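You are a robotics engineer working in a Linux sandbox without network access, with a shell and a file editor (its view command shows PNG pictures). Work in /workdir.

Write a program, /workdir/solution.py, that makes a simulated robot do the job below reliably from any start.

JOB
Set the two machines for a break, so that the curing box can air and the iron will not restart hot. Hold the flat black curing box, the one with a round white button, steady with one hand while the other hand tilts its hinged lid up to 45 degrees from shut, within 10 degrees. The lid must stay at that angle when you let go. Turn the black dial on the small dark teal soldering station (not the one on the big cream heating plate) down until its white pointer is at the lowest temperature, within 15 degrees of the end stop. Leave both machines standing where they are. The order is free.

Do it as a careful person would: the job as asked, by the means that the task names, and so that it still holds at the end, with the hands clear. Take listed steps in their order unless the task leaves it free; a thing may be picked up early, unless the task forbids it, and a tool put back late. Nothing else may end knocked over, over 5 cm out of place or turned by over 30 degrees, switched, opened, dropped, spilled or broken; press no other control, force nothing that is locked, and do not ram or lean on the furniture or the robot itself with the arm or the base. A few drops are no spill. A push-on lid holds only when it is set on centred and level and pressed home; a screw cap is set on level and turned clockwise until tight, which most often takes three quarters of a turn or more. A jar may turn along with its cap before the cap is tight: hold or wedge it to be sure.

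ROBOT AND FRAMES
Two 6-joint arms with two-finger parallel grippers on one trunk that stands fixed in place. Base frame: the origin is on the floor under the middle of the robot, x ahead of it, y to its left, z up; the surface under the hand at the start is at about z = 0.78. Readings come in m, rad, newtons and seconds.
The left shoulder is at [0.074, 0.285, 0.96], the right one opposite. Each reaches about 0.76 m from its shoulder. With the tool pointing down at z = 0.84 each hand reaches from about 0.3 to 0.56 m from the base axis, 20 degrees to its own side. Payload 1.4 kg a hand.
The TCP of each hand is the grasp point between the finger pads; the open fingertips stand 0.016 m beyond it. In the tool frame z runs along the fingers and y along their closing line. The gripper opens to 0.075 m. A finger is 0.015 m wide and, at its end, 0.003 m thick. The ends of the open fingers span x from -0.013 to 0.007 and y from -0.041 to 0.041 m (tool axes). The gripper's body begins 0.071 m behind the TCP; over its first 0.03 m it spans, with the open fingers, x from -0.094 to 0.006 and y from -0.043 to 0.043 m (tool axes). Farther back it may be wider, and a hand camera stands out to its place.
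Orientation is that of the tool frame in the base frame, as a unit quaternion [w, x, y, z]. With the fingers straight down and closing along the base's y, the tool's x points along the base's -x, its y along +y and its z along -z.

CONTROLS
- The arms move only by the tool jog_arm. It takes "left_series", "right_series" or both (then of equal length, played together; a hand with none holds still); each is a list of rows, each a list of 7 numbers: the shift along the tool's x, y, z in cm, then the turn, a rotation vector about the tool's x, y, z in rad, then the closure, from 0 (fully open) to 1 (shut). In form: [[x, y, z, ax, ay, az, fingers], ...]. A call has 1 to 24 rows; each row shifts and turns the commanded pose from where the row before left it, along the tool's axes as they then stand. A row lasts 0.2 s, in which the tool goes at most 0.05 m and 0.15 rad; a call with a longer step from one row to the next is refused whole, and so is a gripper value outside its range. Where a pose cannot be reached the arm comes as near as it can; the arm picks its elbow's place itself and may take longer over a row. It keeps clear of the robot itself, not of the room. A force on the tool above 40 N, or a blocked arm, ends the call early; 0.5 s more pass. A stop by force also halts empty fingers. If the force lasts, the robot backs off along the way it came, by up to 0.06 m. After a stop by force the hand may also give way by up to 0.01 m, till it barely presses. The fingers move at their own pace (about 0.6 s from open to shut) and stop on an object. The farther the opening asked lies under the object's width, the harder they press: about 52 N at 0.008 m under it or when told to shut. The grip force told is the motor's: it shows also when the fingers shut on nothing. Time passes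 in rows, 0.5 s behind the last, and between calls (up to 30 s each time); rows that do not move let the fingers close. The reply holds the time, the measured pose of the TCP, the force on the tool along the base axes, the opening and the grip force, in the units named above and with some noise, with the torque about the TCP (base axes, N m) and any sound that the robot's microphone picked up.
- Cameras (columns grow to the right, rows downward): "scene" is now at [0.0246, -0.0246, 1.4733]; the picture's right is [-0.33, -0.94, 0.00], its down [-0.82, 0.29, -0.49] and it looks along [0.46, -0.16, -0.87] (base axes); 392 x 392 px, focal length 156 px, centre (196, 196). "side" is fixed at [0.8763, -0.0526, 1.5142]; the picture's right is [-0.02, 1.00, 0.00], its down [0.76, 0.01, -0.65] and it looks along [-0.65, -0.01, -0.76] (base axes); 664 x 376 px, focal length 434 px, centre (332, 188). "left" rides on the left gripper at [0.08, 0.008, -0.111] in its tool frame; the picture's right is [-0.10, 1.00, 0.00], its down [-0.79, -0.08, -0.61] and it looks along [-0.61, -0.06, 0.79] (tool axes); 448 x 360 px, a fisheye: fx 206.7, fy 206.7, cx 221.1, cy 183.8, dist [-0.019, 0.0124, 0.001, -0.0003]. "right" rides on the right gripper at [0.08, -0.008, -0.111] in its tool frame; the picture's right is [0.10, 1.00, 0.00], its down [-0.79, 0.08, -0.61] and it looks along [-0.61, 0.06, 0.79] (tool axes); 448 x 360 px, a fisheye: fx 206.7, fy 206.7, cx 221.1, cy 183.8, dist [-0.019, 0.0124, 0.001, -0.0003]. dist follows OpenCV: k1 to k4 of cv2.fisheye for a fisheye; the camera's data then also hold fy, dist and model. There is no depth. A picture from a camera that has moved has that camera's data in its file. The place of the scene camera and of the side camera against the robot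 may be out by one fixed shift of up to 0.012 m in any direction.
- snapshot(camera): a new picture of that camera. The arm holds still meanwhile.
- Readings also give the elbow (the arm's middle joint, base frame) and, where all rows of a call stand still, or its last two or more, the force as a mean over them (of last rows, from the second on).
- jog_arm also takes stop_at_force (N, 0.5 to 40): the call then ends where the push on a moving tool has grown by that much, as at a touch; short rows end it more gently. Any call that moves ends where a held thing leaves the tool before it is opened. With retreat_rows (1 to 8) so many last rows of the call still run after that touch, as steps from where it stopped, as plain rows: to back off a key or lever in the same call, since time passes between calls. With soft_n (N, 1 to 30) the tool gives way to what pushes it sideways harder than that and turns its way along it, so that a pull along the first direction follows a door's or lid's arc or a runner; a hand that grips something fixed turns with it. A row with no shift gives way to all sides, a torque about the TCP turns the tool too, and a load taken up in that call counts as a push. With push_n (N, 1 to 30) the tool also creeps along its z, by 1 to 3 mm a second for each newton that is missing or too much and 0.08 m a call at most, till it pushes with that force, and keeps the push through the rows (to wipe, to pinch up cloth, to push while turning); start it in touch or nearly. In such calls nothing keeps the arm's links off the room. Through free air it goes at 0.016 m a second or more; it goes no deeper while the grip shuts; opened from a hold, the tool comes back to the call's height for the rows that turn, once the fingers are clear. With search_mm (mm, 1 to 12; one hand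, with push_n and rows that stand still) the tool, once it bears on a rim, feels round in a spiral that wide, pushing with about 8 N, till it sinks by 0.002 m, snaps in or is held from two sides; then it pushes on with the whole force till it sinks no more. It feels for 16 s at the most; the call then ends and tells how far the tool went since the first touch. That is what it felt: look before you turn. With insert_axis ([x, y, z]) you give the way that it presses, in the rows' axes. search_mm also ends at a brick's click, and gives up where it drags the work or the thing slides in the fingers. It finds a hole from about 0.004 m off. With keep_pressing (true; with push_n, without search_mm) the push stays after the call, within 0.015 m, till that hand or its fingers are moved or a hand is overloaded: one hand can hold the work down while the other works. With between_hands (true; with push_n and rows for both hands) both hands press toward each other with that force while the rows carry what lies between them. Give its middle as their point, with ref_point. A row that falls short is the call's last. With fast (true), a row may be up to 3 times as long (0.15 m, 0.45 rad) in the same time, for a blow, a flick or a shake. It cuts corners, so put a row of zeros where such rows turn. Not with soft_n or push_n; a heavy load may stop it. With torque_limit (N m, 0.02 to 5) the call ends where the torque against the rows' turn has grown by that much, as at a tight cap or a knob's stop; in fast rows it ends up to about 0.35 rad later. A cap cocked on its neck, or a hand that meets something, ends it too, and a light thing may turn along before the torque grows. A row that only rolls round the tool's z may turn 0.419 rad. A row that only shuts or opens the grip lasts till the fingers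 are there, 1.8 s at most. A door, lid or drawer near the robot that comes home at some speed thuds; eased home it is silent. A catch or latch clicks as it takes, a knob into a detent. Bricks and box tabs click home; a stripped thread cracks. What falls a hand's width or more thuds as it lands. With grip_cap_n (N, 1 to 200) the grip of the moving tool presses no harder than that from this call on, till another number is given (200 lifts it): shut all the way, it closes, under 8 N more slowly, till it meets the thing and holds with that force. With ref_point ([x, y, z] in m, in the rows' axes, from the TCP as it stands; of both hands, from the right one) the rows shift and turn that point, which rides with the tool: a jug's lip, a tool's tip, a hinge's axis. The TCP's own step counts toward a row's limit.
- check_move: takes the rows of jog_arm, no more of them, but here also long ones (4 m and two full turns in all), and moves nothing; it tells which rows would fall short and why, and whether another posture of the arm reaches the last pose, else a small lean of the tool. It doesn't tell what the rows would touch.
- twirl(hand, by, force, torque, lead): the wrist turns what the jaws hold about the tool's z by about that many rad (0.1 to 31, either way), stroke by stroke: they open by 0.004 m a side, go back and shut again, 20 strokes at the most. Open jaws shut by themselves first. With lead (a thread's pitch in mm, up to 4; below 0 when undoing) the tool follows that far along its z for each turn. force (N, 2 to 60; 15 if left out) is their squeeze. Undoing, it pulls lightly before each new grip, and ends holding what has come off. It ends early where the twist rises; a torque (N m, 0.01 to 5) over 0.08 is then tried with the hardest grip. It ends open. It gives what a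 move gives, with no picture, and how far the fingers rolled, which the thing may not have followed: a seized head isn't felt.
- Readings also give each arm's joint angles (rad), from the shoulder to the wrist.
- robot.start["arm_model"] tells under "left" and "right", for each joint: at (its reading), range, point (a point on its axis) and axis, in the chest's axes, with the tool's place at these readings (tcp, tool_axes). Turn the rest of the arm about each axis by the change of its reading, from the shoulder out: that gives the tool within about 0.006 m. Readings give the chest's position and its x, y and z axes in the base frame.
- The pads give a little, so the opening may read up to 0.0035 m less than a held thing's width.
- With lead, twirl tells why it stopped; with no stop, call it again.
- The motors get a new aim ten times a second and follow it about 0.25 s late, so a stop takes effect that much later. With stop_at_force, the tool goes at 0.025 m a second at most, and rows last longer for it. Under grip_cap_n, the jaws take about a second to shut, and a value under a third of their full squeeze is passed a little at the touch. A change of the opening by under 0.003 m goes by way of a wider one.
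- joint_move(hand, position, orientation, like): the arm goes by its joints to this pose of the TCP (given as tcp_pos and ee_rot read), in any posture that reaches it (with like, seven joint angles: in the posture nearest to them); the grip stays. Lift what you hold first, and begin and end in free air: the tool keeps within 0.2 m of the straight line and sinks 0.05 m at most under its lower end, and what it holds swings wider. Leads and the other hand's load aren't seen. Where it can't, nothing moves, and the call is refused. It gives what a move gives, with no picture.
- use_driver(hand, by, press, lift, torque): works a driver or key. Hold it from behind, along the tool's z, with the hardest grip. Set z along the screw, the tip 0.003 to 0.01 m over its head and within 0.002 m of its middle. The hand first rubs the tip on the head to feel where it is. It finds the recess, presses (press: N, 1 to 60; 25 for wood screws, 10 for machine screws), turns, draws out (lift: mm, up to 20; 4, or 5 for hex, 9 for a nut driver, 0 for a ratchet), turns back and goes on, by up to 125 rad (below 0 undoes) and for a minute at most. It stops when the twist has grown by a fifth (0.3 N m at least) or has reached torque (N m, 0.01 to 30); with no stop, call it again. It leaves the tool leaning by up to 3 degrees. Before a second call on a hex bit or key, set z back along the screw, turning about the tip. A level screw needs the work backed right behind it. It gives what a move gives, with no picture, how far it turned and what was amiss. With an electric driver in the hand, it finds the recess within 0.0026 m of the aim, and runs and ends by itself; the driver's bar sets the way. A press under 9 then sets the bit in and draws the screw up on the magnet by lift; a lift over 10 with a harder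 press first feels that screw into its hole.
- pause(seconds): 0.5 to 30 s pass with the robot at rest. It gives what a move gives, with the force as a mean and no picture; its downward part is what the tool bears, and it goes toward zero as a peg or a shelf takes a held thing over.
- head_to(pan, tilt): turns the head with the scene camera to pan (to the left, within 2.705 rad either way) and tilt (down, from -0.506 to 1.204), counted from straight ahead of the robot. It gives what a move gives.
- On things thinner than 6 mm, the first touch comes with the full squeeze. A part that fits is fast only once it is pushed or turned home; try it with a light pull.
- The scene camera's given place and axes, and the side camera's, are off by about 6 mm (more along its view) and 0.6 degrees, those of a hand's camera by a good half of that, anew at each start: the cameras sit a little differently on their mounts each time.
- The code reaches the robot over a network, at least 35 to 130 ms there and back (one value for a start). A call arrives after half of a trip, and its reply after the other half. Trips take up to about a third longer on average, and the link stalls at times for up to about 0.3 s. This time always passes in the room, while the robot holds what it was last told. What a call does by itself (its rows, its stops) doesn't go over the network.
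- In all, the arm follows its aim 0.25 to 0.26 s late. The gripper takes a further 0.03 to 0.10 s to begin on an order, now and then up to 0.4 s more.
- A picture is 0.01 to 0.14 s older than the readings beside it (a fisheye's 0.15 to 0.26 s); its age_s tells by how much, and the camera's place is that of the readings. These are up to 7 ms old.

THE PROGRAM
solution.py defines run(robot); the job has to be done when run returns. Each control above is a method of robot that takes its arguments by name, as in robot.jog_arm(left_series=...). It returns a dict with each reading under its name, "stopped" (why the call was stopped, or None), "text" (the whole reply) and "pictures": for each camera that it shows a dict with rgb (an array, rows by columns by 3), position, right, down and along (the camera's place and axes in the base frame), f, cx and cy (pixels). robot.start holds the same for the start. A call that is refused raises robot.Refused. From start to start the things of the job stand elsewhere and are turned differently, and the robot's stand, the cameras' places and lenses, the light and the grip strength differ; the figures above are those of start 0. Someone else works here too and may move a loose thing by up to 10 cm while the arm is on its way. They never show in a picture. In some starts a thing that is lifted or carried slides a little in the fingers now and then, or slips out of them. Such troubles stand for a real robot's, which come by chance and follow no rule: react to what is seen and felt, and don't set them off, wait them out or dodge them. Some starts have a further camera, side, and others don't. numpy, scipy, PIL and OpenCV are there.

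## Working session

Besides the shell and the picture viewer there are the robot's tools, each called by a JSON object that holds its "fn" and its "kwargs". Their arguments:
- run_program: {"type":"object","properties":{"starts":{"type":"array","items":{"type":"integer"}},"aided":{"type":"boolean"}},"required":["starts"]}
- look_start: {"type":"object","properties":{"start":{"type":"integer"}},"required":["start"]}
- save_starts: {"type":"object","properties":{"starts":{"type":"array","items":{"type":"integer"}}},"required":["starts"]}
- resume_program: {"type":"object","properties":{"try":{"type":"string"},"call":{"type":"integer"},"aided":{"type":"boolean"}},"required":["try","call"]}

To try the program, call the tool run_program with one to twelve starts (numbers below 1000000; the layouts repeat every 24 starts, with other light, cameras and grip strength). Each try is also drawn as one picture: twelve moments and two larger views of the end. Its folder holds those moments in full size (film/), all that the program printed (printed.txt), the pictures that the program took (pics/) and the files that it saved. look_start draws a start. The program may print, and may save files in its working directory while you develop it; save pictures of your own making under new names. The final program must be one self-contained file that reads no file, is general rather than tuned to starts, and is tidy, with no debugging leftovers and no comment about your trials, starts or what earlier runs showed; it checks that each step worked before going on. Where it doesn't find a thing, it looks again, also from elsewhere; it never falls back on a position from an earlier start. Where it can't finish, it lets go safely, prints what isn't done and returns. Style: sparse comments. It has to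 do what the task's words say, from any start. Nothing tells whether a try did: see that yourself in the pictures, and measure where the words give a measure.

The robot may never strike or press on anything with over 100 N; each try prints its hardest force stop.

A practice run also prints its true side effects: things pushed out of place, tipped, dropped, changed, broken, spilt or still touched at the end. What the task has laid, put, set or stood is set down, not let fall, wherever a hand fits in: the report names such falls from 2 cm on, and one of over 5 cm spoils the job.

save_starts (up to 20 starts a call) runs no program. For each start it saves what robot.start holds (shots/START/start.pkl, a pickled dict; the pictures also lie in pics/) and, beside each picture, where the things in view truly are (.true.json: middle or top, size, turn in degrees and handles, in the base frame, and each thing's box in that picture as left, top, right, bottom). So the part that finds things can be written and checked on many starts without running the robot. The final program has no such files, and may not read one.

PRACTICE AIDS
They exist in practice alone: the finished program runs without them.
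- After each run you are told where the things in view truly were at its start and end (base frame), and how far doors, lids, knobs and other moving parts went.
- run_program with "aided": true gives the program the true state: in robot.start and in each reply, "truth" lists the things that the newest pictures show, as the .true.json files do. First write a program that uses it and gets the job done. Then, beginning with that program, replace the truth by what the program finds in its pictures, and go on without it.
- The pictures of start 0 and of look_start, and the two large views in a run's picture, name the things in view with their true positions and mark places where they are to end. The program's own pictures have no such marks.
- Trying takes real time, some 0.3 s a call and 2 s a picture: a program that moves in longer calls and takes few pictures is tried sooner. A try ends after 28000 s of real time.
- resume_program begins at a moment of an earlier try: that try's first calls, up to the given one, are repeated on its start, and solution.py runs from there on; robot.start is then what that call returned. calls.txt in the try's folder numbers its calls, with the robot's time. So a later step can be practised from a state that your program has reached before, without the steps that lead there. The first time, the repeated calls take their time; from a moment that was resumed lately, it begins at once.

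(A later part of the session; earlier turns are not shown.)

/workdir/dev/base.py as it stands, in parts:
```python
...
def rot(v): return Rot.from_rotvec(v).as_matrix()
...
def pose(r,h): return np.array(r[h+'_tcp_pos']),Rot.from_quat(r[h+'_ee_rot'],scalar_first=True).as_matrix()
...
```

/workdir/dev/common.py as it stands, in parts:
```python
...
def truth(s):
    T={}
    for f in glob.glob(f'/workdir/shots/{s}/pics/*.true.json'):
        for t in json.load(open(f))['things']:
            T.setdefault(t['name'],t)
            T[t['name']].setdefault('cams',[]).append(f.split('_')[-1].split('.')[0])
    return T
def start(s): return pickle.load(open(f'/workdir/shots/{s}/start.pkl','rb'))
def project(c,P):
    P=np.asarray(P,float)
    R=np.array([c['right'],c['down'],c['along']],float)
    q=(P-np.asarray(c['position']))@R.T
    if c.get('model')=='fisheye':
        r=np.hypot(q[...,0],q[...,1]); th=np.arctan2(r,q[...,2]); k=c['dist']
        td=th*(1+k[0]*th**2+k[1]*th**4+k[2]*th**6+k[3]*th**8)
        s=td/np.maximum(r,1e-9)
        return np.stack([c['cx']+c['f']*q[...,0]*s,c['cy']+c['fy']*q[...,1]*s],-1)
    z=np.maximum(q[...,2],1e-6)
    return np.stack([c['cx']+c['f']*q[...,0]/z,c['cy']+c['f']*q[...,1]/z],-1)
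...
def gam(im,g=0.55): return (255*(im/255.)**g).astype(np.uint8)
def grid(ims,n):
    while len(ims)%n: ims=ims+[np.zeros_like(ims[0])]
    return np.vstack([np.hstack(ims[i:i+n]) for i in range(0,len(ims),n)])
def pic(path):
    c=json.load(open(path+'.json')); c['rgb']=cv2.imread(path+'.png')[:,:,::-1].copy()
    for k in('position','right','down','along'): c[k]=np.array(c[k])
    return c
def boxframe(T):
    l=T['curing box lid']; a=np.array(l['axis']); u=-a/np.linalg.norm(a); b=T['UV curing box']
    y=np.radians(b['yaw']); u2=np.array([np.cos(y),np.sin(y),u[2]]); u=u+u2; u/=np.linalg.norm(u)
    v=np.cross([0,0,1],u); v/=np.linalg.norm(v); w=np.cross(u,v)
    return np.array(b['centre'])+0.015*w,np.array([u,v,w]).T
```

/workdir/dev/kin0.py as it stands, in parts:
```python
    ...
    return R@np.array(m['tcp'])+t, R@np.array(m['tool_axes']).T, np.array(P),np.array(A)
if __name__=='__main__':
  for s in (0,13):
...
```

{"fn": "run_program", "kwargs": {"starts": [15], "aided": true}}

```text
start 15: the program ran to its end; ended at 48 s after 41 calls; force stops 0; side effects: none; picture: runs/004_start15/film.png
truly, at the start (base frame, m): UV curing box middle [0.363, -0.148, 0.795], turned -21.0 degrees; curing box lid middle [0.346, -0.143, 0.815], turned to -0.0 degrees (shut 0.0, open 100.0); temperature dial middle [0.564, 0.033, 0.839], turned to 70.0 degrees (shut 0.0, open 240.0); heating plate dial middle [0.305, -0.415, 0.836], turned to 0.0 degrees (shut 0.0, open 240.0); small black phone middle [0.311, -0.013, 0.784], turned -86.0 degrees; soldering iron middle [0.271, 0.103, 0.795], turned -101.0 degrees; wide rubber offcut middle [0.34, 0.046, 0.785], turned 0.0 degrees; flat file middle [0.362, 0.048, 0.789], turned -83.0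 degrees; curing box button middle [0.415, -0.187, 0.811], slid to -0.0 (shut 0.0, open 0.002); red precision screwdriver middle [0.398, 0.043, 0.793], turned -97.0 degrees; tin heat shield middle [0.342, 0.123, 0.788], turned -90.0 degrees; heating plate switch middle [0.307, -0.482, 0.827], turned to -12.0 degrees (shut -12.0, open 12.0); tweezers arm middle [0.361, 0.123, 0.793], turned to -0.0 degrees (shut 0.0, open 5.0); screen heating plate middle [0.4, -0.44, 0.806], turned -90.0 degrees; paper warranty label middle [0.414, -0.026, 0.783], its own corners [[0.395, -0.014, 0.784], [0.414, -0.049, 0.78], [0.432, -0.039, 0.781], [0.413, -0.004, 0.784]], 100% lying open; curved tweezers middle [0.363, 0.132, 0.792], turned -55.0 degrees
truly, at the end (base frame, m): UV curing box middle [0.363, -0.148, 0.795], turned -21.0 degrees; curing box lid middle [0.346, -0.143, 0.815], turned to -0.0 degrees (shut 0.0, open 100.0); temperature dial middle [0.564, 0.033, 0.839], turned to 70.0 degrees (shut 0.0, open 240.0); curing box button middle [0.415, -0.187, 0.811], slid to -0.0 (shut 0.0, open 0.002); key flex strip middle [0.358, 0.153, 0.788], turned -42.0 degrees; silicone work mat middle [0.364, 0.184, 0.784], turned -92.0 degrees; red soldering pad middle [0.322, 0.17, 0.785], turned -92.0 degrees; tweezers arm middle [0.361, 0.123, 0.793], turned to -0.0 degrees (shut 0.0, open 5.0); curved tweezers middle [0.363, 0.132, 0.792], turned -55.0 degrees; white earbud middle [0.42, 0.219, 0.791], turned -102.0 degrees; opened neckband module middle [0.428, 0.166, 0.791], turned -57.0 degrees; plastic pry stick middle [0.427, 0.193, 0.79], turned -28.0 degrees; tin heat shield middle [0.342, 0.123, 0.788], turned -90.0 degrees; small lithium cell middle [0.391, 0.119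, 0.79], turned -140.0 degrees; blue phone mainboard middle [0.275, 0.22, 0.79], turned -73.0 degrees; blue wire sleeve middle [0.414, 0.129, 0.784], turned -55.0 degrees
truly, parts that move: curing box lid turns from 0 (shut) to 100 (open) degrees: -0 at the start, -0 to -0 on the way, -0 at the end; temperature dial turns from 0 (shut) to 240 (open) degrees: 70 at the start, 70 to 70 on the way, 70 at the end; heating plate dial turns from 0 (shut) to 240 (open) degrees: 0 at the start, 0 to 0 on the way, 0 at the end; curing box button slides from 0 (shut) to 2 (open) mm: -0 at the start, -0 to -0 on the way, -0 at the end; heating plate switch turns from -12 (shut) to 12 (open) degrees: -12 at the start, -12 to -12 on the way, -12 at the end; tweezers arm turns from 0 (shut) to 5 (open) degrees: -0 at the start, -0 to -0 on the way, -0 at the end; fan rotor turns from 0 (shut) to 360 (open) degrees: -0 at the start, -0 to -0 on the way, -0 at the end; fume fan switch turns from -12 (shut) to 12 (open) degrees: -12 at the start, -12 to -12 on the way, -12 at the end
t=2.4 left cmd [0.36 0.22 1.  ] err mm [ 1.4  1.6 -2.9] deg [0.6 0.5 0.4] F [0.5, -0.8, 0.3] w 0.0747 []
t=4.6 right cmd [ 0.443 -0.148  0.87 ] err mm [-15.8 -19.1  16.7] deg [ 0.1 -2.7 -1.7] F [-4.5, -1.7, -0.2] w 0.0749 []
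t=7.3 right cmd [ 0.363 -0.158  0.865] err mm [-16.2 -17.4  10.3] deg [-0.1 -1.6 -2.5] F [4.0, 1.4, 0.7] w 0.0749 []
t=8.7 right cmd [ 0.333 -0.208  0.865] err mm [-17.8 -15.7  10.7] deg [-0.1 -1.4 -1.9] F [5.1, 0.3, 0.4] w 0.0749 []
t=10.9 right cmd [ 0.363 -0.118  0.865] err mm [-17.2 -17.2  11.8] deg [ 0.6 -2.  -2.1] F [-5.0, -4.9, -0.9] w 0.0749 []
t=17.2 right cmd [ 0.363 -0.168  0.865] err mm [-15.1 -12.6  10.2] deg [ 0.8 -1.9 -1.3] F [3.6, 2.3, -0.1] w 0.0749 []
t=18.5 right cmd [ 0.403 -0.188  0.865] err mm [-18.5 -18.6  12.6] deg [ 0.3 -2.5 -2.3] F [-8.1, -0.6, -0.8] w 0.0749 []
t=21.0 right cmd [ 0.36 -0.2   0.98] err mm [-22.2 -18.4   7.3] deg [ 0.1 -1.3 -2.6] F [4.8, 2.2, 0.9] w 0.0749 []
t=22.4 right cmd [ 0.3 -0.3  1. ] err mm [-23.4 -14.6   7.1] deg [ 0.1 -2.2 -2.1] F [3.7, 0.8, 2.5] w 0.0749 []
t=25.1 left cmd [0.554 0.033 0.899] err mm [1.8 1.4 0. ] deg [-0.6 -0.2 -0.3] F [9.9, -4.5, 1.3] w 0.0747 []
t=26.2 left cmd [0.534 0.053 0.889] err mm [ 17.1 -17.   12.7] deg [  6.9 -24.2 -74. ] F [6.0, -2.4, 1.8] w 0.0747 []
t=27.4 left cmd [0.544 0.063 0.879] err mm [  5.9 -27.7  22.4] deg [ 17.3 -32.5 -91.4] F [-7.1, 3.7, -0.6] w 0.0747 []
t=31.4 left cmd [0.534 0.053 0.889] err mm [ 4.4 -4.2  4.1] deg [ 17.4 -31.  -91.1] F [7.0, -5.3, -0.6] w 0.0747 []
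t=33.2 left cmd [0.514 0.013 0.889] err mm [12.4 41.2 -4.6] deg [-14.9 -25.2 -37.9] F [0.4, 0.5, -1.6] w 0.0747 []
t=34.1 left cmd [0.524 0.003 0.879] err mm [ 2.9 49.1  6.2] deg [-25.3 -13.8 -16.2] F [5.5, -1.7, -1.1] w 0.0747 []
t=37.4 left cmd [0.36 0.1  1.  ] err mm [ 28.5 126.7 -93.1] deg [-24.7 -14.7 -16.9] F [1.1, -0.7, -0.4] w 0.0747 []
t=39.0 left cmd [0.36 0.02 1.05] err mm [ -4.8 168.7 -82.4] deg [-19.9 -12.1  -9.8] F [-0.4, 0.8, -0.4] w 0.0747 []
t=40.9 right cmd [ 0.32 -0.15  0.95] err mm [-23.4 -17.6   9.6] deg [ 0.7 -1.6 -1.7] F [-4.0, -2.2, -1.5] w 0.0749 []
t=42.6 right cmd [ 0.32 -0.15  0.95] err mm [-22.  -17.8   9.3] deg [ 0.5 -1.7 -1.8] F [-1.7, -1.8, -1.2] w 0.0 []
t=46.3 right cmd [ 0.36 -0.19  0.95] err mm [-20.5 -14.   10.6] deg [ 0.3 -1.6 -1.9] F [6.4, 2.8, 2.4] w 0.0 []
t=47.8 right cmd [ 0.36 -0.19  0.95] err mm [-20.9 -14.4  10.3] deg [ 0.3 -1.6 -1.8] F [2.2, 1.2, 0.6] w 0.0745 []
```

```bash
cd /workdir/dev; python -c "
from common import *
from base import *
L=pickle.load(open('../runs/004_start15/log.pkl','rb'))
k0=set(L[1][1].keys())
for tag,r,cmd in L[1:]:
    if tag=='go':
        ex={k:v for k,v in r.items() if k not in k0 and 'allow' not in k}
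        if ex: print(r['time'],ex,r['left_joint angles'],r['right_joint angles'])
ims=[]
fs=sorted(glob.glob('../runs/004_start15/pics/*_right.png'))[1:7]
for f in fs:
    c=pic(f[:-4])
    im=gam(c['rgb'],.6)[:,:,::-1]
    im=cv2.resize(np.clip(im*1.8,0,255).astype(np.uint8),None,fx=1.5,fy=1.5,interpolation=cv2.INTER_CUBIC)
    ims.append(im[0:400,80:600])
cv2.imwrite('out/a.png',grid(ims,3)); print(fs)
ims=[]
for f,P in zip(sorted(glob.glob('../runs/004_start15/pics/*_side.png'))[1:],([0.3,-0.168,1.05],[0.34,-0.2,1.05])):
    c=pic(f[:-4]); u,v=project(c,P)
    im=cv2.warpAffine(c['rgb'],np.array([[2.5,0,260-2.5*u],[0,2.5,220-2.5*v]]),(520,500),flags=cv2.INTER_CUBIC)
    ims.append(gam(im,.5)[:,:,::-1])
c=start(16)['pictures']['side']; u,v=project(c,[0.28,-0.18,1.08]); ims.append(gam(cv2.warpAffine(c['rgb'],np.array([[3.5,0,260-3.5*u],[0,3.5,220-3.5*v]]),(520,500),flags=cv2.INTER_CUBIC),.5)[:,:,::-1])
cv2.imwrite('out/b.png',grid(ims,3))
"
```

```text
4.6 {'right hand out of reach, approached as far as the arm can': 'row 8 (row 8: joint 4 at its end (1 is at the shoulder); short by 0.029 m and 0.052 rad)'} [0.262, 0.168, 0.0, 1.559, 1.251, 1.566, -0.08] [0.33, 0.934, 0.0, 0.895, 1.525, 1.559, 0.096]
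26.2 {'left hand out of reach, approached as far as the arm can': "row 2 (row 2: the arm can't take that pose from this posture; short by 0.001 m and 0.052 rad)"} [0.489, 1.133, 0.0, 0.408, 1.194, 1.614, 0.215] [-0.066, -0.072, 0.0, 1.782, 1.395, 1.566, -0.03]
27.4 {'left hand out of reach, approached as far as the arm can': "row 1 (row 1: the arm can't take that pose from this posture; short by 0.004 m and 0.087 rad)"} [0.492, 1.159, 0.0, 0.354, 1.23, 1.618, 0.227] [-0.066, -0.072, 0.0, 1.782, 1.395, 1.566, -0.03]
33.2 {'left hand out of reach, approached as far as the arm can': 'row 5 (row 5: joint 6 at its end (1 is at the shoulder); short by 0.005 m and 0.122 rad)'} [0.503, 0.569, 0.0, 1.607, 0.494, 1.396, -2.051] [-0.066, -0.073, 0.0, 1.784, 1.395, 1.566, -0.03]
34.1 {'left hand out of reach, approached as far as the arm can': 'row 1 (row 1: joint 6 at its end (1 is at the shoulder); short by 0.003 m and 0.105 rad)'} [0.51, 0.567, 0.0, 1.611, 0.483, 1.407, -2.051] [-0.066, -0.073, 0.0, 1.784, 1.395, 1.566, -0.03]
39.0 {'left hand out of reach, approached as far as the arm can': 'row 5 (row 5: joint 6 at its end (1 is at the shoulder); short by 0.004 m and 0.035 rad)'} [-0.075, 0.154, 0.0, 1.946, 1.246, 0.447, -2.056] [-0.066, -0.073, 0.0, 1.784, 1.395, 1.566, -0.03]
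42.6 {'left_mean force': [-1.12, -0.38, -0.18], 'right_mean force': [-2.51, -1.49, -1.18]} [-0.075, 0.155, 0.0, 1.946, 1.243, 0.447, -2.056] [0.436, 0.122, 0.0, 1.773, 1.216, 1.576, 0.468]
47.8 {'left_mean force': [-0.99, -0.53, -0.18], 'right_mean force': [1.91, 0.99, 0.17]} [-0.075, 0.155, 0.0, 1.944, 1.243, 0.447, -2.056] [0.466, 0.134, 0.0, 1.759, 1.22, 1.58, -1.073]
['../runs/004_start15/pics/003_right.png', '../runs/004_start15/pics/006_right.png', '../runs/004_start15/pics/008_right.png', '../runs/004_start15/pics/010_right.png', '../runs/004_start15/pics/014_right.png', '../runs/004_start15/pics/016_right.png']
```

View /workdir/dev/out/a.png

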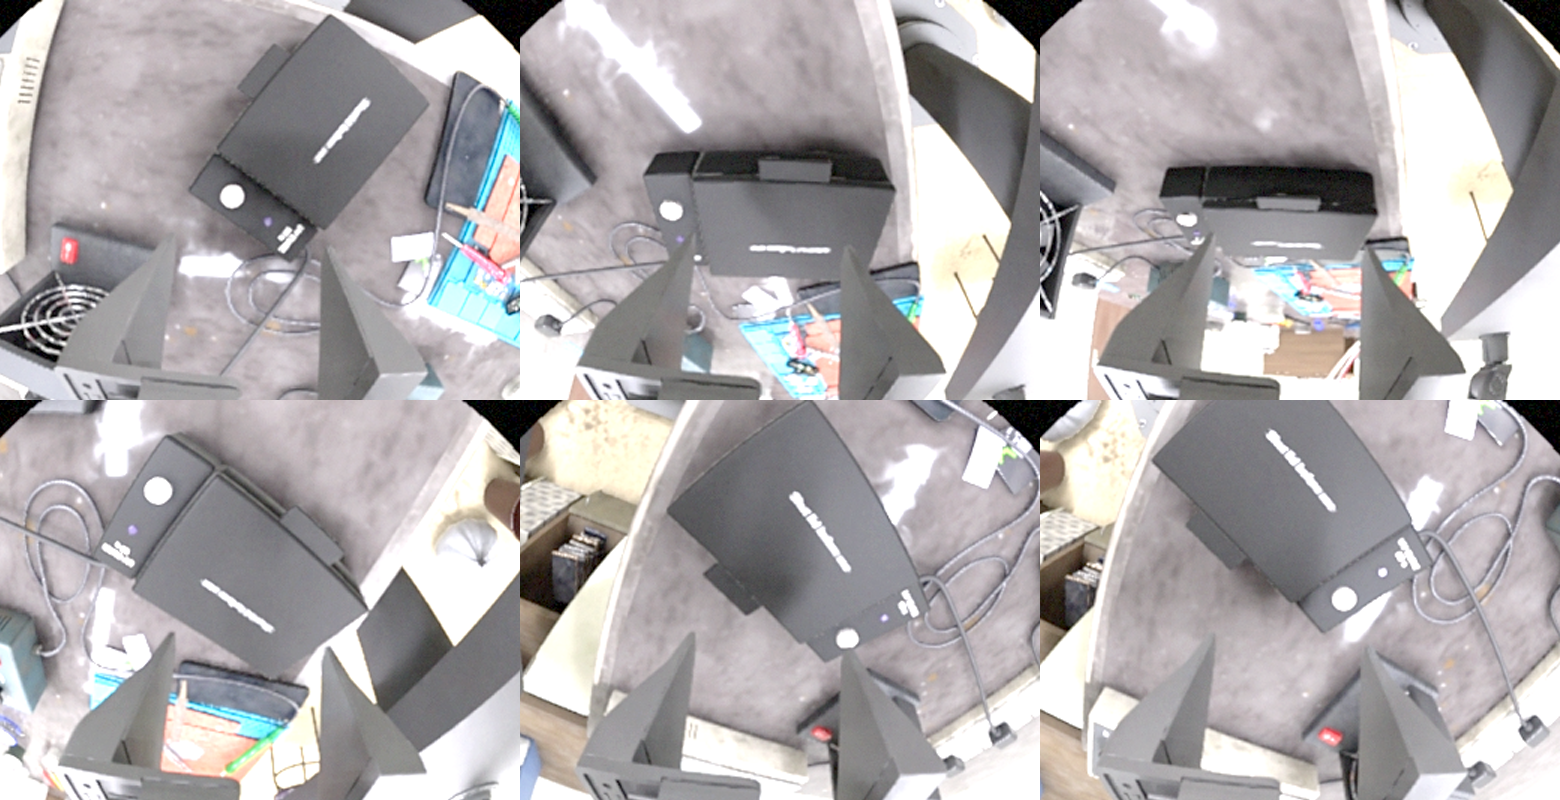

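View /workdir/dev/out/b.png

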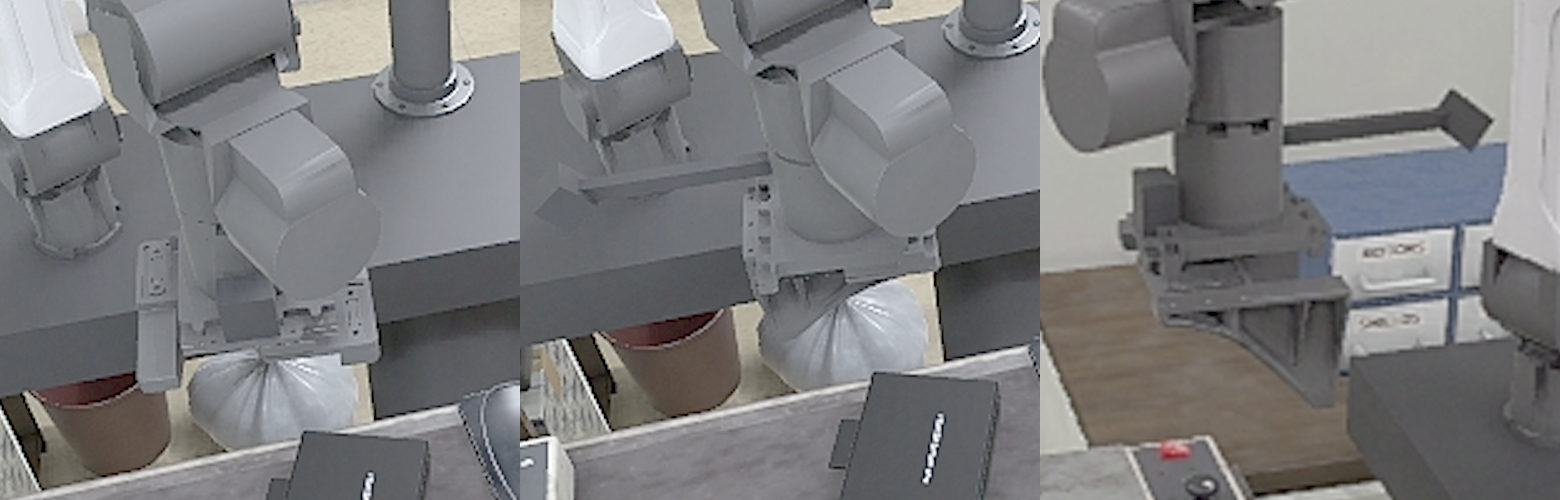

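```bash
cd /workdir/dev; cat > ba.py <<'E'
from common import *
from base import *
from scipy.optimize import least_squares
D='../runs/004_start15/pics/'
lab={'003_right':((0,0),dict(A=(330,14),B=(429,103),C=(218,149),D=(318,229),E=(190,190),F=(286,256),but=(231.5,195.5),led=(267,222),t0=(366,101),t1=(316,162),ta=(275,45),tb=(238,87))),
'006_right':((520,0),dict(A=(893,188),C=(693,180),D=(710,274),E=(645,178),but=(671,210),led=(680,239),ta=(831,177),tb=(761,175),t1=(751,249),t0=(830,250),Eb=(653,154),Ab=(879,158))),
'008_right':((1040,0),dict(A=(1376,215),C=(1203,207),Eb=(1166,169),Ab=(1370,173),E=(1160,197),but=(1186,219),ta=(1318,207),tb=(1257,206),t1=(1253,245),t0=(1320,246),B=(1359,261))),
'010_right':((0,400),dict(A=(366,609),C=(220,475),D=(135,587),E=(167,441),F=(95,555),but=(158,490.5),led=(132,530),t0=(272,631),t1=(203,583),ta=(339,563),tb=(284,515),B=(263,676))),
'014_right':((520,400),dict(A=(668,511),C=(797,641),D=(921,588),E=(823,661),but=(847,638),led=(885,618),t0=(794,494),t1=(848,571),ta=(705,573),tb=(746,615))),
'016_right':((1040,400),dict(A=(1153,458),C=(1298,604),D=(1411,524),E=(1324,632),but=(1344,598),led=(1383,573),t0=(1269,432),t1=(1334,510),ta=(1187,525),tb=(1233,568)))}
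pts=dict(A=(-.079,-.046,.009),B=(-.079,.046,.009),C=(.043,-.046,.009),D=(.043,.046,.009),E=(.079,-.046,0),F=(.079,.046,0),but=(.0625,-.018,.003),led=(.0625,.012,.001),t0=(-.045,.01,.009),t1=(.01,.01,.009),ta=(-.037,-.06,.007),tb=(.002,-.06,.007),Eb=(.079,-.046,-.03),Ab=(-.079,-.046,-.03))
names=list(pts); o,Rb=boxframe(truth(15)); cams={k:pic(D+k) for k in lab}
def res(x):
    P=dict(zip(names,x[36:].reshape(-1,3))); r=[]
    for i,(k,(off,l)) in enumerate(lab.items()):
        R=rot(x[6*i:6*i+3])@Rb; t=o+x[6*i+3:6*i+6]
        for n,uv in l.items(): r+=list(project(cams[k],R@P[n]+t)-(np.array(uv)-off+[80.5,.5])/1.5)
    for n in names: r+=list((P[n]-pts[n])*(2000 if n in('E','F','Eb','Ab') else 20))
    return np.array(r)
s=least_squares(res,np.r_[np.zeros(36),np.array(list(pts.values())).ravel()])
print(np.sqrt(np.mean(s.fun**2)))
for n,p in zip(names,s.x[36:].reshape(-1,3)): print(n,np.round(p*1000,1))
ims=[]
for i,k in enumerate(lab):
    print(k,np.degrees(s.x[6*i:6*i+3]).round(1),(1000*s.x[6*i+3:6*i+6]).round(1))
E
python ba.py
cat >> common.py <<'E'
def plane(c,o,a,b,ra,rb,res,g=.5,gain=1.,tick=0.01):
    A=np.arange(ra[0],ra[1],res); B=np.arange(rb[0],rb[1],res)
    uv=project(c,np.asarray(o)+A[None,:,None]*np.asarray(a)+B[:,None,None]*np.asarray(b)).astype(np.float32)
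    im=cv2.remap(c['rgb'],uv[...,0]-.5,uv[...,1]-.5,cv2.INTER_CUBIC)
    im=np.clip(gam(im,g)*gain,0,255).astype(np.uint8)[:,:,::-1].copy()
    for x in np.arange(np.ceil(ra[0]/tick),ra[1]/tick):
        for y in np.arange(np.ceil(rb[0]/tick),rb[1]/tick):
            cv2.circle(im,(int(round((x*tick-ra[0])/res)),int(round((y*tick-rb[0])/res))),1,(0,0,255) if x==0 or y==0 else ((255,0,0) if x%5==0 and y%5==0 else (0,160,0)),-1)
    return im
E
python -c "
from common import *
from base import *
d=start(16); p,R=pose(d,'right'); ims=[]
ims.append(plane(d['pictures']['side'],p+0.0*R[:,1],R[:,0],R[:,2],(-.17,.13),(-.27,.03),.0006,gain=1.2))
L=pickle.load(open('../runs/003_start2/log.pkl','rb'))
i=[i for i,l in enumerate(L) if l[0].startswith('snap')][2]
p,R=pose(L[i-1][1],'left'); c=L[i][1]['pictures']['left']
for s in(1,-1): ims.append(plane(c,p+s*0.0375*R[:,1],R[:,0],R[:,2],(-.09,.03),(-.09,.03),.00024,gain=1.3))
cv2.imwrite('out/b.png',np.hstack([i[:500,:500] for i in ims]))
"
```

```text
0.8634939777668627
A [-79.9 -48.3   8.6]
B [-85.8  50.6   2.3]
C [ 42.7 -47.1   6.9]
D [43.3 43.6 11. ]
E [ 78.6 -45.8  -0.4]
F [79.  45.9  0. ]
but [ 64.5 -18.9   2.1]
led [65.1 13.3  0.7]
t0 [-47.4   7.9  11.6]
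t1 [ 8.8  8.8 12.1]
ta [-37.8 -58.7  13.6]
tb [  1.  -57.8  13.6]
Eb [ 79.5 -46.  -29.7]
Ab [-79.1 -46.  -29.9]
003_right [-1.9  4.7  3.1] [ -0.3   2.6 -14.4]
006_right [-2.4 -1.   3.2] [ 6.3 16.1 -7.6]
008_right [ 1.6 -2.4  3.4] [ 7.7 14.8  0. ]
010_right [-0.5  0.9  2.9] [  3.4  18.7 -12.9]
014_right [ 2.5 -0.3  1.2] [ 2.4  0.7 -6.4]
016_right [-3.   2.1  2.2] [  1.   -0.2 -10.2]
```

View /workdir/dev/out/b.png

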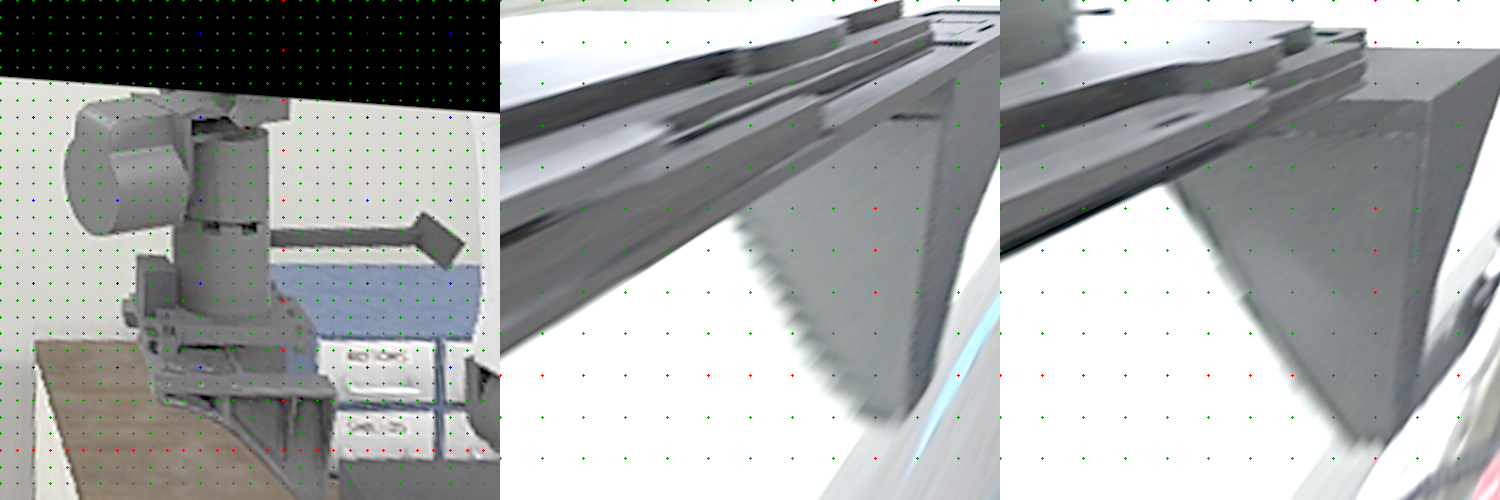

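```bash
cd /workdir/dev; cat > vis0.py <<'E'
import numpy as np, cv2
from scipy.spatial.transform import Rotation
def rot(v): return Rotation.from_rotvec(v).as_matrix()
def rotvec(R): return Rotation.from_matrix(R).as_rotvec()
def unit(v): return v/np.maximum(np.linalg.norm(v,axis=-1,keepdims=True),1e-12)
def tone(rgb): return np.log(np.asarray(rgb,np.float32)+12)

class View:
    def __init__(self,pic):
        self.pos=np.array(pic['position'],float)
        self.axes=np.array([pic['right'],pic['down'],pic['along']],float)
        self.f=pic['f']; self.centre=np.array([pic['cx'],pic['cy']])-0.5
        self.dist=pic['dist'] if pic.get('model')=='fisheye' else None
        self.rgb=pic['rgb']
        self.img=tone(cv2.GaussianBlur(self.rgb.astype(np.float32),(0,0),0.6))
        self.free=np.ones(self.img.shape[:2],np.float32)
        if self.dist is not None:
            self.angles=np.linspace(0,1.9,200); self.radii=self.bend(self.angles)
    def bend(self,a):
        k=self.dist; s=a*a
        return a*(1+s*(k[0]+s*(k[1]+s*(k[2]+s*k[3]))))
    def project(self,P):
        q=(P-self.pos)@self.axes.T
        if self.dist is None: return self.centre+self.f*q[...,:2]/np.maximum(q[...,2:],1e-3)
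        r=np.maximum(np.hypot(q[...,0],q[...,1]),1e-9)
        return self.centre+q[...,:2]*(self.f*self.bend(np.minimum(np.arctan2(r,q[...,2]),1.9))/r)[...,None]
    def rays(self,uv):
        d=(uv-self.centre)/self.f; r=np.maximum(np.linalg.norm(d,axis=-1,keepdims=True),1e-9)
        a=np.arctan(r) if self.dist is None else np.interp(r,self.radii,self.angles)
        return np.concatenate([d/r*np.sin(a),np.cos(a)],-1)@self.axes
    def sample(self,img,uv):
        m=uv.reshape(len(uv),-1,2).astype(np.float32)
        return cv2.remap(img,m,None,cv2.INTER_LINEAR).reshape(uv.shape[:-1]+img.shape[2:])

class Solid:
    def __init__(self,lo,hi,top,side=None,round=False,moving=False):
        self.lo,self.hi=np.array(lo)/1000,np.array(hi)/1000
        self.top,self.side=tone(top),tone(top if side is None else side)
        self.round,self.moving,self.flat=round,moving,side is None
        self.mid,self.half=(self.lo+self.hi)/2,(self.hi-self.lo)/2
    def outline(self,ref=None):
        ref=ref or self
        P,T=[],[]
        if self.round:
            a=np.arange(24)*np.pi/12 if ref.half[0]>0.004 else np.arange(8)*np.pi/4
            for s in (1,) if self.flat else (1,-1):
                P.append(np.c_[np.cos(a),np.sin(a),0*a+s]); T.append(np.c_[-np.sin(a),np.cos(a),0*a])
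        else:
            for k in range(2 if self.flat else 3):
                n=max(1,int(round(ref.half[k]/0.002)))
                for s1 in(1,-1):
                    for s2 in(1,) if self.flat else (1,-1):
                        p=np.zeros((n,3)); p[:,k]=(np.arange(n)+.5)/n*2-1; p[:,[i for i in range(3) if i!=k]]=s1,s2
                        P.append(p); T.append(np.tile(np.eye(3)[k],(n,1)))
        return self.mid+np.vstack(P)*self.half,np.vstack(T)
    def hit(self,o,d):
        d=np.where(np.abs(d)<1e-9,1e-9,d)
        a,b=(self.lo-o)/d,(self.hi-o)/d
        near,far=np.minimum(a,b),np.maximum(a,b)
        enter,leave=near[:,:2].max(1),far.min(1)
        if self.round:
            c=(o-self.mid)[:2]; A=(d[:,:2]**2).sum(1); B=d[:,:2]@c; D=B*B-A*(c@c-self.half[0]**2)
            root=np.sqrt(np.maximum(D,0)); enter=np.where(D>0,(-B-root)/A,np.inf); leave=np.minimum(leave,(root-B)/A)
        t=np.maximum(enter,near[:,2]); top=(near[:,2]>enter)&(d[:,2]<0)
        return np.where((t<leave)&(t>0),t,np.inf),np.where(top[:,None],self.top,self.side)

BENCH=(62,57,57)
class Model:
    def __init__(self,solids,pivot,axis,ref=None):
        self.solids=solids; self.pivot=np.array(pivot)/1000; self.axis=np.array(axis,float)
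        parts=[s.outline(ref.solids[i] if ref else None) for i,s in enumerate(solids)]
        self.points=np.vstack([p for p,_ in parts]); self.tangents=np.vstack([t for _,t in parts])
        self.part=np.concatenate([np.full(len(p),i) for i,(p,_) in enumerate(parts)])
        self.moving=np.array([s.moving for s in solids])[self.part]
    def shape(self,angle):
        J=rot(self.axis*angle); m=self.moving[:,None]
        return np.where(m,(self.points-self.pivot)@J.T+self.pivot,self.points),np.where(m,self.tangents@J.T,self.tangents)
    def cast(self,o,d,angle):
        J=rot(self.axis*angle); depth=np.full(len(d),np.inf); col=np.tile(tone(BENCH),(len(d),1))
        for s in self.solids:
            t,c=s.hit((o-self.pivot)@J+self.pivot,d@J) if s.moving else s.hit(o,d)
            col[t<depth]=c[t<depth]; depth=np.minimum(depth,t)
        return depth,col
    def edges(self,view,R,t,angle):
        P,T=self.shape(angle); o=(view.pos-t)@R
        uv=view.project(P@R.T+t); e=unit(view.project((P+1e-4*T)@R.T+t)-uv); n=e[:,::-1]*[1,-1]
        depth,col=self.cast(o,view.rays(np.vstack([uv+.5*n,uv-.5*n]))@R,angle); k=len(P)
        step=col[:k]-col[k:]; seen=np.maximum(depth[:k],depth[k:])>np.linalg.norm(P-o,axis=1)-0.003
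        keep=np.flatnonzero(seen&(np.linalg.norm(step,axis=1)>0.15)&(view.sample(view.free,uv)>0.99))
        return keep,n[keep],step[keep]

def match(view,uv,n,step,reach):
    s=np.arange(-reach-1.5,reach+1.6,0.5); e=n[:,::-1]*[1,-1]
    line=uv[:,None]+s[:,None]*n[:,None]
    prof=sum(view.sample(view.img,line+k*e[:,None]) for k in(-1,0,1))/3
    size=np.linalg.norm(step,axis=1)
    g=np.einsum('nsc,nc->ns',prof[:,4:]-prof[:,:-4],step/(size*(0.08+0.25*size))[:,None]); s=s[3:-3]
    l,c,r=g[:,:-2],g[:,1:-1],g[:,2:]
    merit=np.where((c>=l)&(c>r)&(c>0.2),np.minimum(c,1.3)*np.exp(-0.8*(s/reach)**2),0)
    i=np.arange(len(uv)); j=merit.argmax(1); l,c,r=l[i,j],c[i,j],r[i,j]
    off=s[j]+np.clip(0.25*(r-l)/np.maximum(2*c-l-r,1e-6),-.25,.25)
    return off,np.where(merit[i,j]>0,np.minimum(c,1),0)

def jacobian(view,model,R,t,angle,keep,n):
    P=model.shape(angle)[0][keep]; W=P@R.T; uv=view.project(W+t)
    G=np.stack([((view.project(W+t+d)-uv)*n).sum(1)/1e-5 for d in 1e-5*np.eye(3)],1)
    swing=np.cross(model.axis,P-model.pivot)@R.T*model.moving[keep,None]
    return uv,np.c_[np.cross(W,G),G,(G*swing).sum(1)]

def fit(view,model,R,t,angle=0.,play=1e-4,reaches=(8,6,4,3,2,2),dz=0.012):
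    z,a0=t[2],angle; prior=1/np.array([.06,.06,1,.1,.1,dz,play])**2
    for reach in reaches:
        keep,n,step=model.edges(view,R,t,angle)
        if len(keep)<20: return R,t,angle,0
        uv,J=jacobian(view,model,R,t,angle,keep,n); off,conf=match(view,uv,n,step,reach)
        pull=np.r_[np.cross(R[:,2],[0,0,1]),0,0,z-t[2],a0-angle]; x=np.zeros(7)
        for scale in reach*np.array([1,.6,.4,.3]):
            w=0.3*conf/(1+((off-J@x)/scale)**2)**2/max(1,scale)**2
            x=np.linalg.solve(J.T*w@J+np.diag(prior),J.T*w@off+prior*pull)
        R,t,angle=rot(x[:3])@R,t+x[3:6],angle+x[6]
    return R,t,angle,float(np.mean(conf*np.exp(-((off-J@x)/1.2)**2)))

def draw(view,model,R,t,angle,size=400,label='',fx=None):
    keep,n,step=model.edges(view,R,t,angle); uv=view.project(model.shape(angle)[0]@R.T+t)
    c=(uv.min(0)+uv.max(0))/2; k=fx or size/(np.ptp(uv,axis=0).max()*1.15)
    im=cv2.warpAffine(view.rgb,np.c_[np.eye(2)*k,size/2-k*c],(size,size),flags=cv2.INTER_CUBIC)
    im=np.clip(330*(im/255.)**.55,0,255).astype(np.uint8)[:,:,::-1].copy()
    if len(keep):
        off,conf=match(view,uv[keep],n,step,2)
        for p,g in zip(uv[keep],conf*np.exp(-(off/1.2)**2)):
            x,y=np.round((p-c)*k+size/2).astype(int); cv2.rectangle(im,(x,y),(x+1,y+1),(0,255,0) if g>.4 else (0,0,255),-1)
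    cv2.putText(im,label,(3,14),0,0.45,(0,255,255),1); return im
E
cat > calib.py <<'E'
import sys
from common import *
from vis0 import *
np.set_printoptions(precision=2,suppress=True,linewidth=150)
BT,BS,WH,TX=(30,30,30),(16,16,16),(215,215,215),(110,110,110)
bp=dict(lu0=-79,lu1=43,lv0=-46,lv1=46,lz=10,tu0=-37,tu1=1,tv=-59,tz1=9,bu=63,bv=-18.5,br=7,bz=3,eu=63,ev=13,xu0=-46,xu1=10,xv0=6,xv1=11,pu0=51,pu1=75,pv0=29,pv1=39)
def box(p,ref=None):
    globals().update(p)
    return Model([Solid((-79,-46,-30),(79,46,0),BT,BS),Solid((lu0,lv0,0),(lu1,lv1,lz),BT,BS,moving=True),Solid((tu0,tv,tz1-4),(tu1,lv0,tz1),BT,BS,moving=True),
      Solid((bu-br,bv-br,0),(bu+br,bv+br,bz),WH,WH,round=True),Solid((eu-2,ev-2,0),(eu+2,ev+2,1),(80,65,120),round=True),
      Solid((xu0,xv0,lz),(xu1,xv1,lz+.1),TX,moving=True),Solid((pu0,pv0,0),(pu1,pv1,.1),TX)],(0,46.5,5),(-1,0,0),ref)
sp=dict(u0=-54,u1=54,v0=-41.5,v1=41.5,z1=0,kr=11,kz0=10,kz1=18,sr=5,su0=27,su1=40,sv0=-24,sv1=-4,sz=5,au=-40,av=-18,cu=4,cv=-18,ku=-17.7,kv=-6.4)
def station(p,ref=None):
    globals().update(p)
    return Model([Solid((u0,v0,-48),(u1,v1,z1),(68,92,92),(50,70,70)),Solid((ku-kr,kv-kr,kz0),(ku+kr,kv+kr,kz1),(38,38,38),(22,22,22),round=True),
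      Solid((ku-sr,kv-sr,0),(ku+sr,kv+sr,kz0),BS,BS,round=True),Solid((su0,sv0,0),(su1,sv1,sz),(190,60,60),(150,40,40)),
      Solid((au-4,av-2,0),(au+4,av+2,z1+.1),(160,170,170)),Solid((cu-4,cv-2,0),(cu+4,cv+2,z1+.1),(160,170,170))],(ku,kv,0),(0,0,-1),ref)
def calibrate(make,p,items,fixed,out,its=6):
    ref=make(p); names=list(p); x0=np.array([p[n] for n in names],float); x=x0.copy()
    poses=[]
    for v,R,t in items:
        c=[fit(v,ref,R,t+[dx,dy,0]) for dx in(-.012,0,.012) for dy in(-.012,0,.012)]
        poses.append(max(c,key=lambda r:r[3]))
    for it in range(its):
        m=make(dict(zip(names,x)),ref); dP=[(make(dict(zip(names,x+np.eye(len(x))[i])),ref).points-m.points) for i in range(len(x))]
        H=np.diag([1e3 if n in fixed else 0.1 for n in names]); g=H@(x0-x)
        for i,(v,_,_) in enumerate(items):
            poses[i]=R,t,a,q=fit(v,m,*poses[i][:2],reaches=(4,3,2))
            if q<0.35: continue
            keep,n,step=m.edges(v,R,t,0); uv,J=jacobian(v,m,R,t,0,keep,n); off,conf=match(v,uv,n,step,4 if it<3 else 2.5); J=J[:,:6]
            K=np.stack([((d[keep]@R.T)*J[:,3:6]).sum(1) for d in dP],1); w=conf/(1+(off/1.5)**2)
            A=np.linalg.inv(J.T*w@J); B=K.T*w@J
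            H=H+K.T*w@K-B@A@B.T; g=g+K.T*w@off-B@A@(J.T*w@off)
        x=x+np.linalg.solve(H,g); print(np.array([q[3] for q in poses]))
    print({n:round(float(a),1) for n,a in zip(names,x)})
    cv2.imwrite(out,grid([draw(v,m,*q[:3],size=380,label='%.2f'%q[3]) for (v,_,_),q in zip(items,poses)][:12],4))
    return poses
if __name__=='__main__':
    it=[]
    for run,s,sl in(('003_start2',2,slice(1,6)),('004_start15',15,slice(1,7))):
        o,R=boxframe(truth(s))
        it+=[(View(pic(f[:-4])),R,o) for f in sorted(glob.glob(f'../runs/{run}/pics/*_right.png'))[sl]]
    calibrate(box,bp,it,(),'out/a.png')
    it=[]
    for run,s,sl in(('003_start2',2,slice(2,5)),('004_start15',15,slice(1,7))):
        R=rot([0,0,-np.pi/2]); o=np.array(truth(s)['temperature dial']['pivot'])-R@[-.0177,-.0064,0]
        it+=[(View(pic(f[:-4])),R,o) for f in sorted(glob.glob(f'../runs/{run}/pics/*_left.png'))[sl]]
    calibrate(station,sp,it[:8],('ku','kv','z1','u1'),'out/b.png')
E
time python calib.py
```

```text
[0.51 0.53 0.59 0.47 0.6  0.72 0.57 0.56 0.56 0.71 0.65]
[0.64 0.68 0.65 0.58 0.71 0.78 0.68 0.67 0.68 0.83 0.8 ]
[0.66 0.71 0.73 0.58 0.73 0.81 0.71 0.68 0.68 0.83 0.82]
[0.68 0.74 0.73 0.58 0.75 0.81 0.71 0.67 0.68 0.83 0.81]
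[0.69 0.76 0.74 0.58 0.74 0.8  0.7  0.67 0.68 0.83 0.81]
[0.69 0.77 0.75 0.59 0.73 0.8  0.7  0.66 0.67 0.83 0.81]
{'lu0': -81.4, 'lu1': 43.2, 'lv0': -46.1, 'lv1': 46.0, 'lz': 8.9, 'tu0': -38.4, 'tu1': 2.8, 'tv': -60.8, 'tz1': 6.2, 'bu': 64.1, 'bv': -18.4, 'br': 7.5, 'bz': 3.5, 'eu': 63.8, 'ev': 12.1, 'xu0': -46.5, 'xu1': 10.3, 'xv0': 7.5, 'xv1': 12.6, 'pu0': 50.9, 'pu1': 75.7, 'pv0': 31.3, 'pv1': 36.3}
[0.67 0.52 0.64 0.68 0.64 0.65 0.62 0.66]
[0.76 0.61 0.7  0.75 0.71 0.71 0.69 0.7 ]
[0.76 0.62 0.71 0.75 0.71 0.71 0.7  0.7 ]
[0.77 0.63 0.71 0.75 0.7  0.71 0.7  0.69]
[0.78 0.63 0.71 0.75 0.71 0.72 0.7  0.68]
[0.78 0.62 0.72 0.76 0.72 0.73 0.69 0.68]
{'u0': -54.6, 'u1': 54.0, 'v0': -41.9, 'v1': 40.0, 'z1': -0.0, 'kr': 11.3, 'kz0': 11.0, 'kz1': 16.0, 'sr': 5.7, 'su0': 28.4, 'su1': 41.5, 'sv0': -25.1, 'sv1': -4.5, 'sz': 5.2, 'au': -36.9, 'av': -16.6, 'cu': 2.1, 'cv': -16.8, 'ku': -17.7, 'kv': -6.4}
real	0m3.868s
user	0m4.000s
sys	0m0.076s
```

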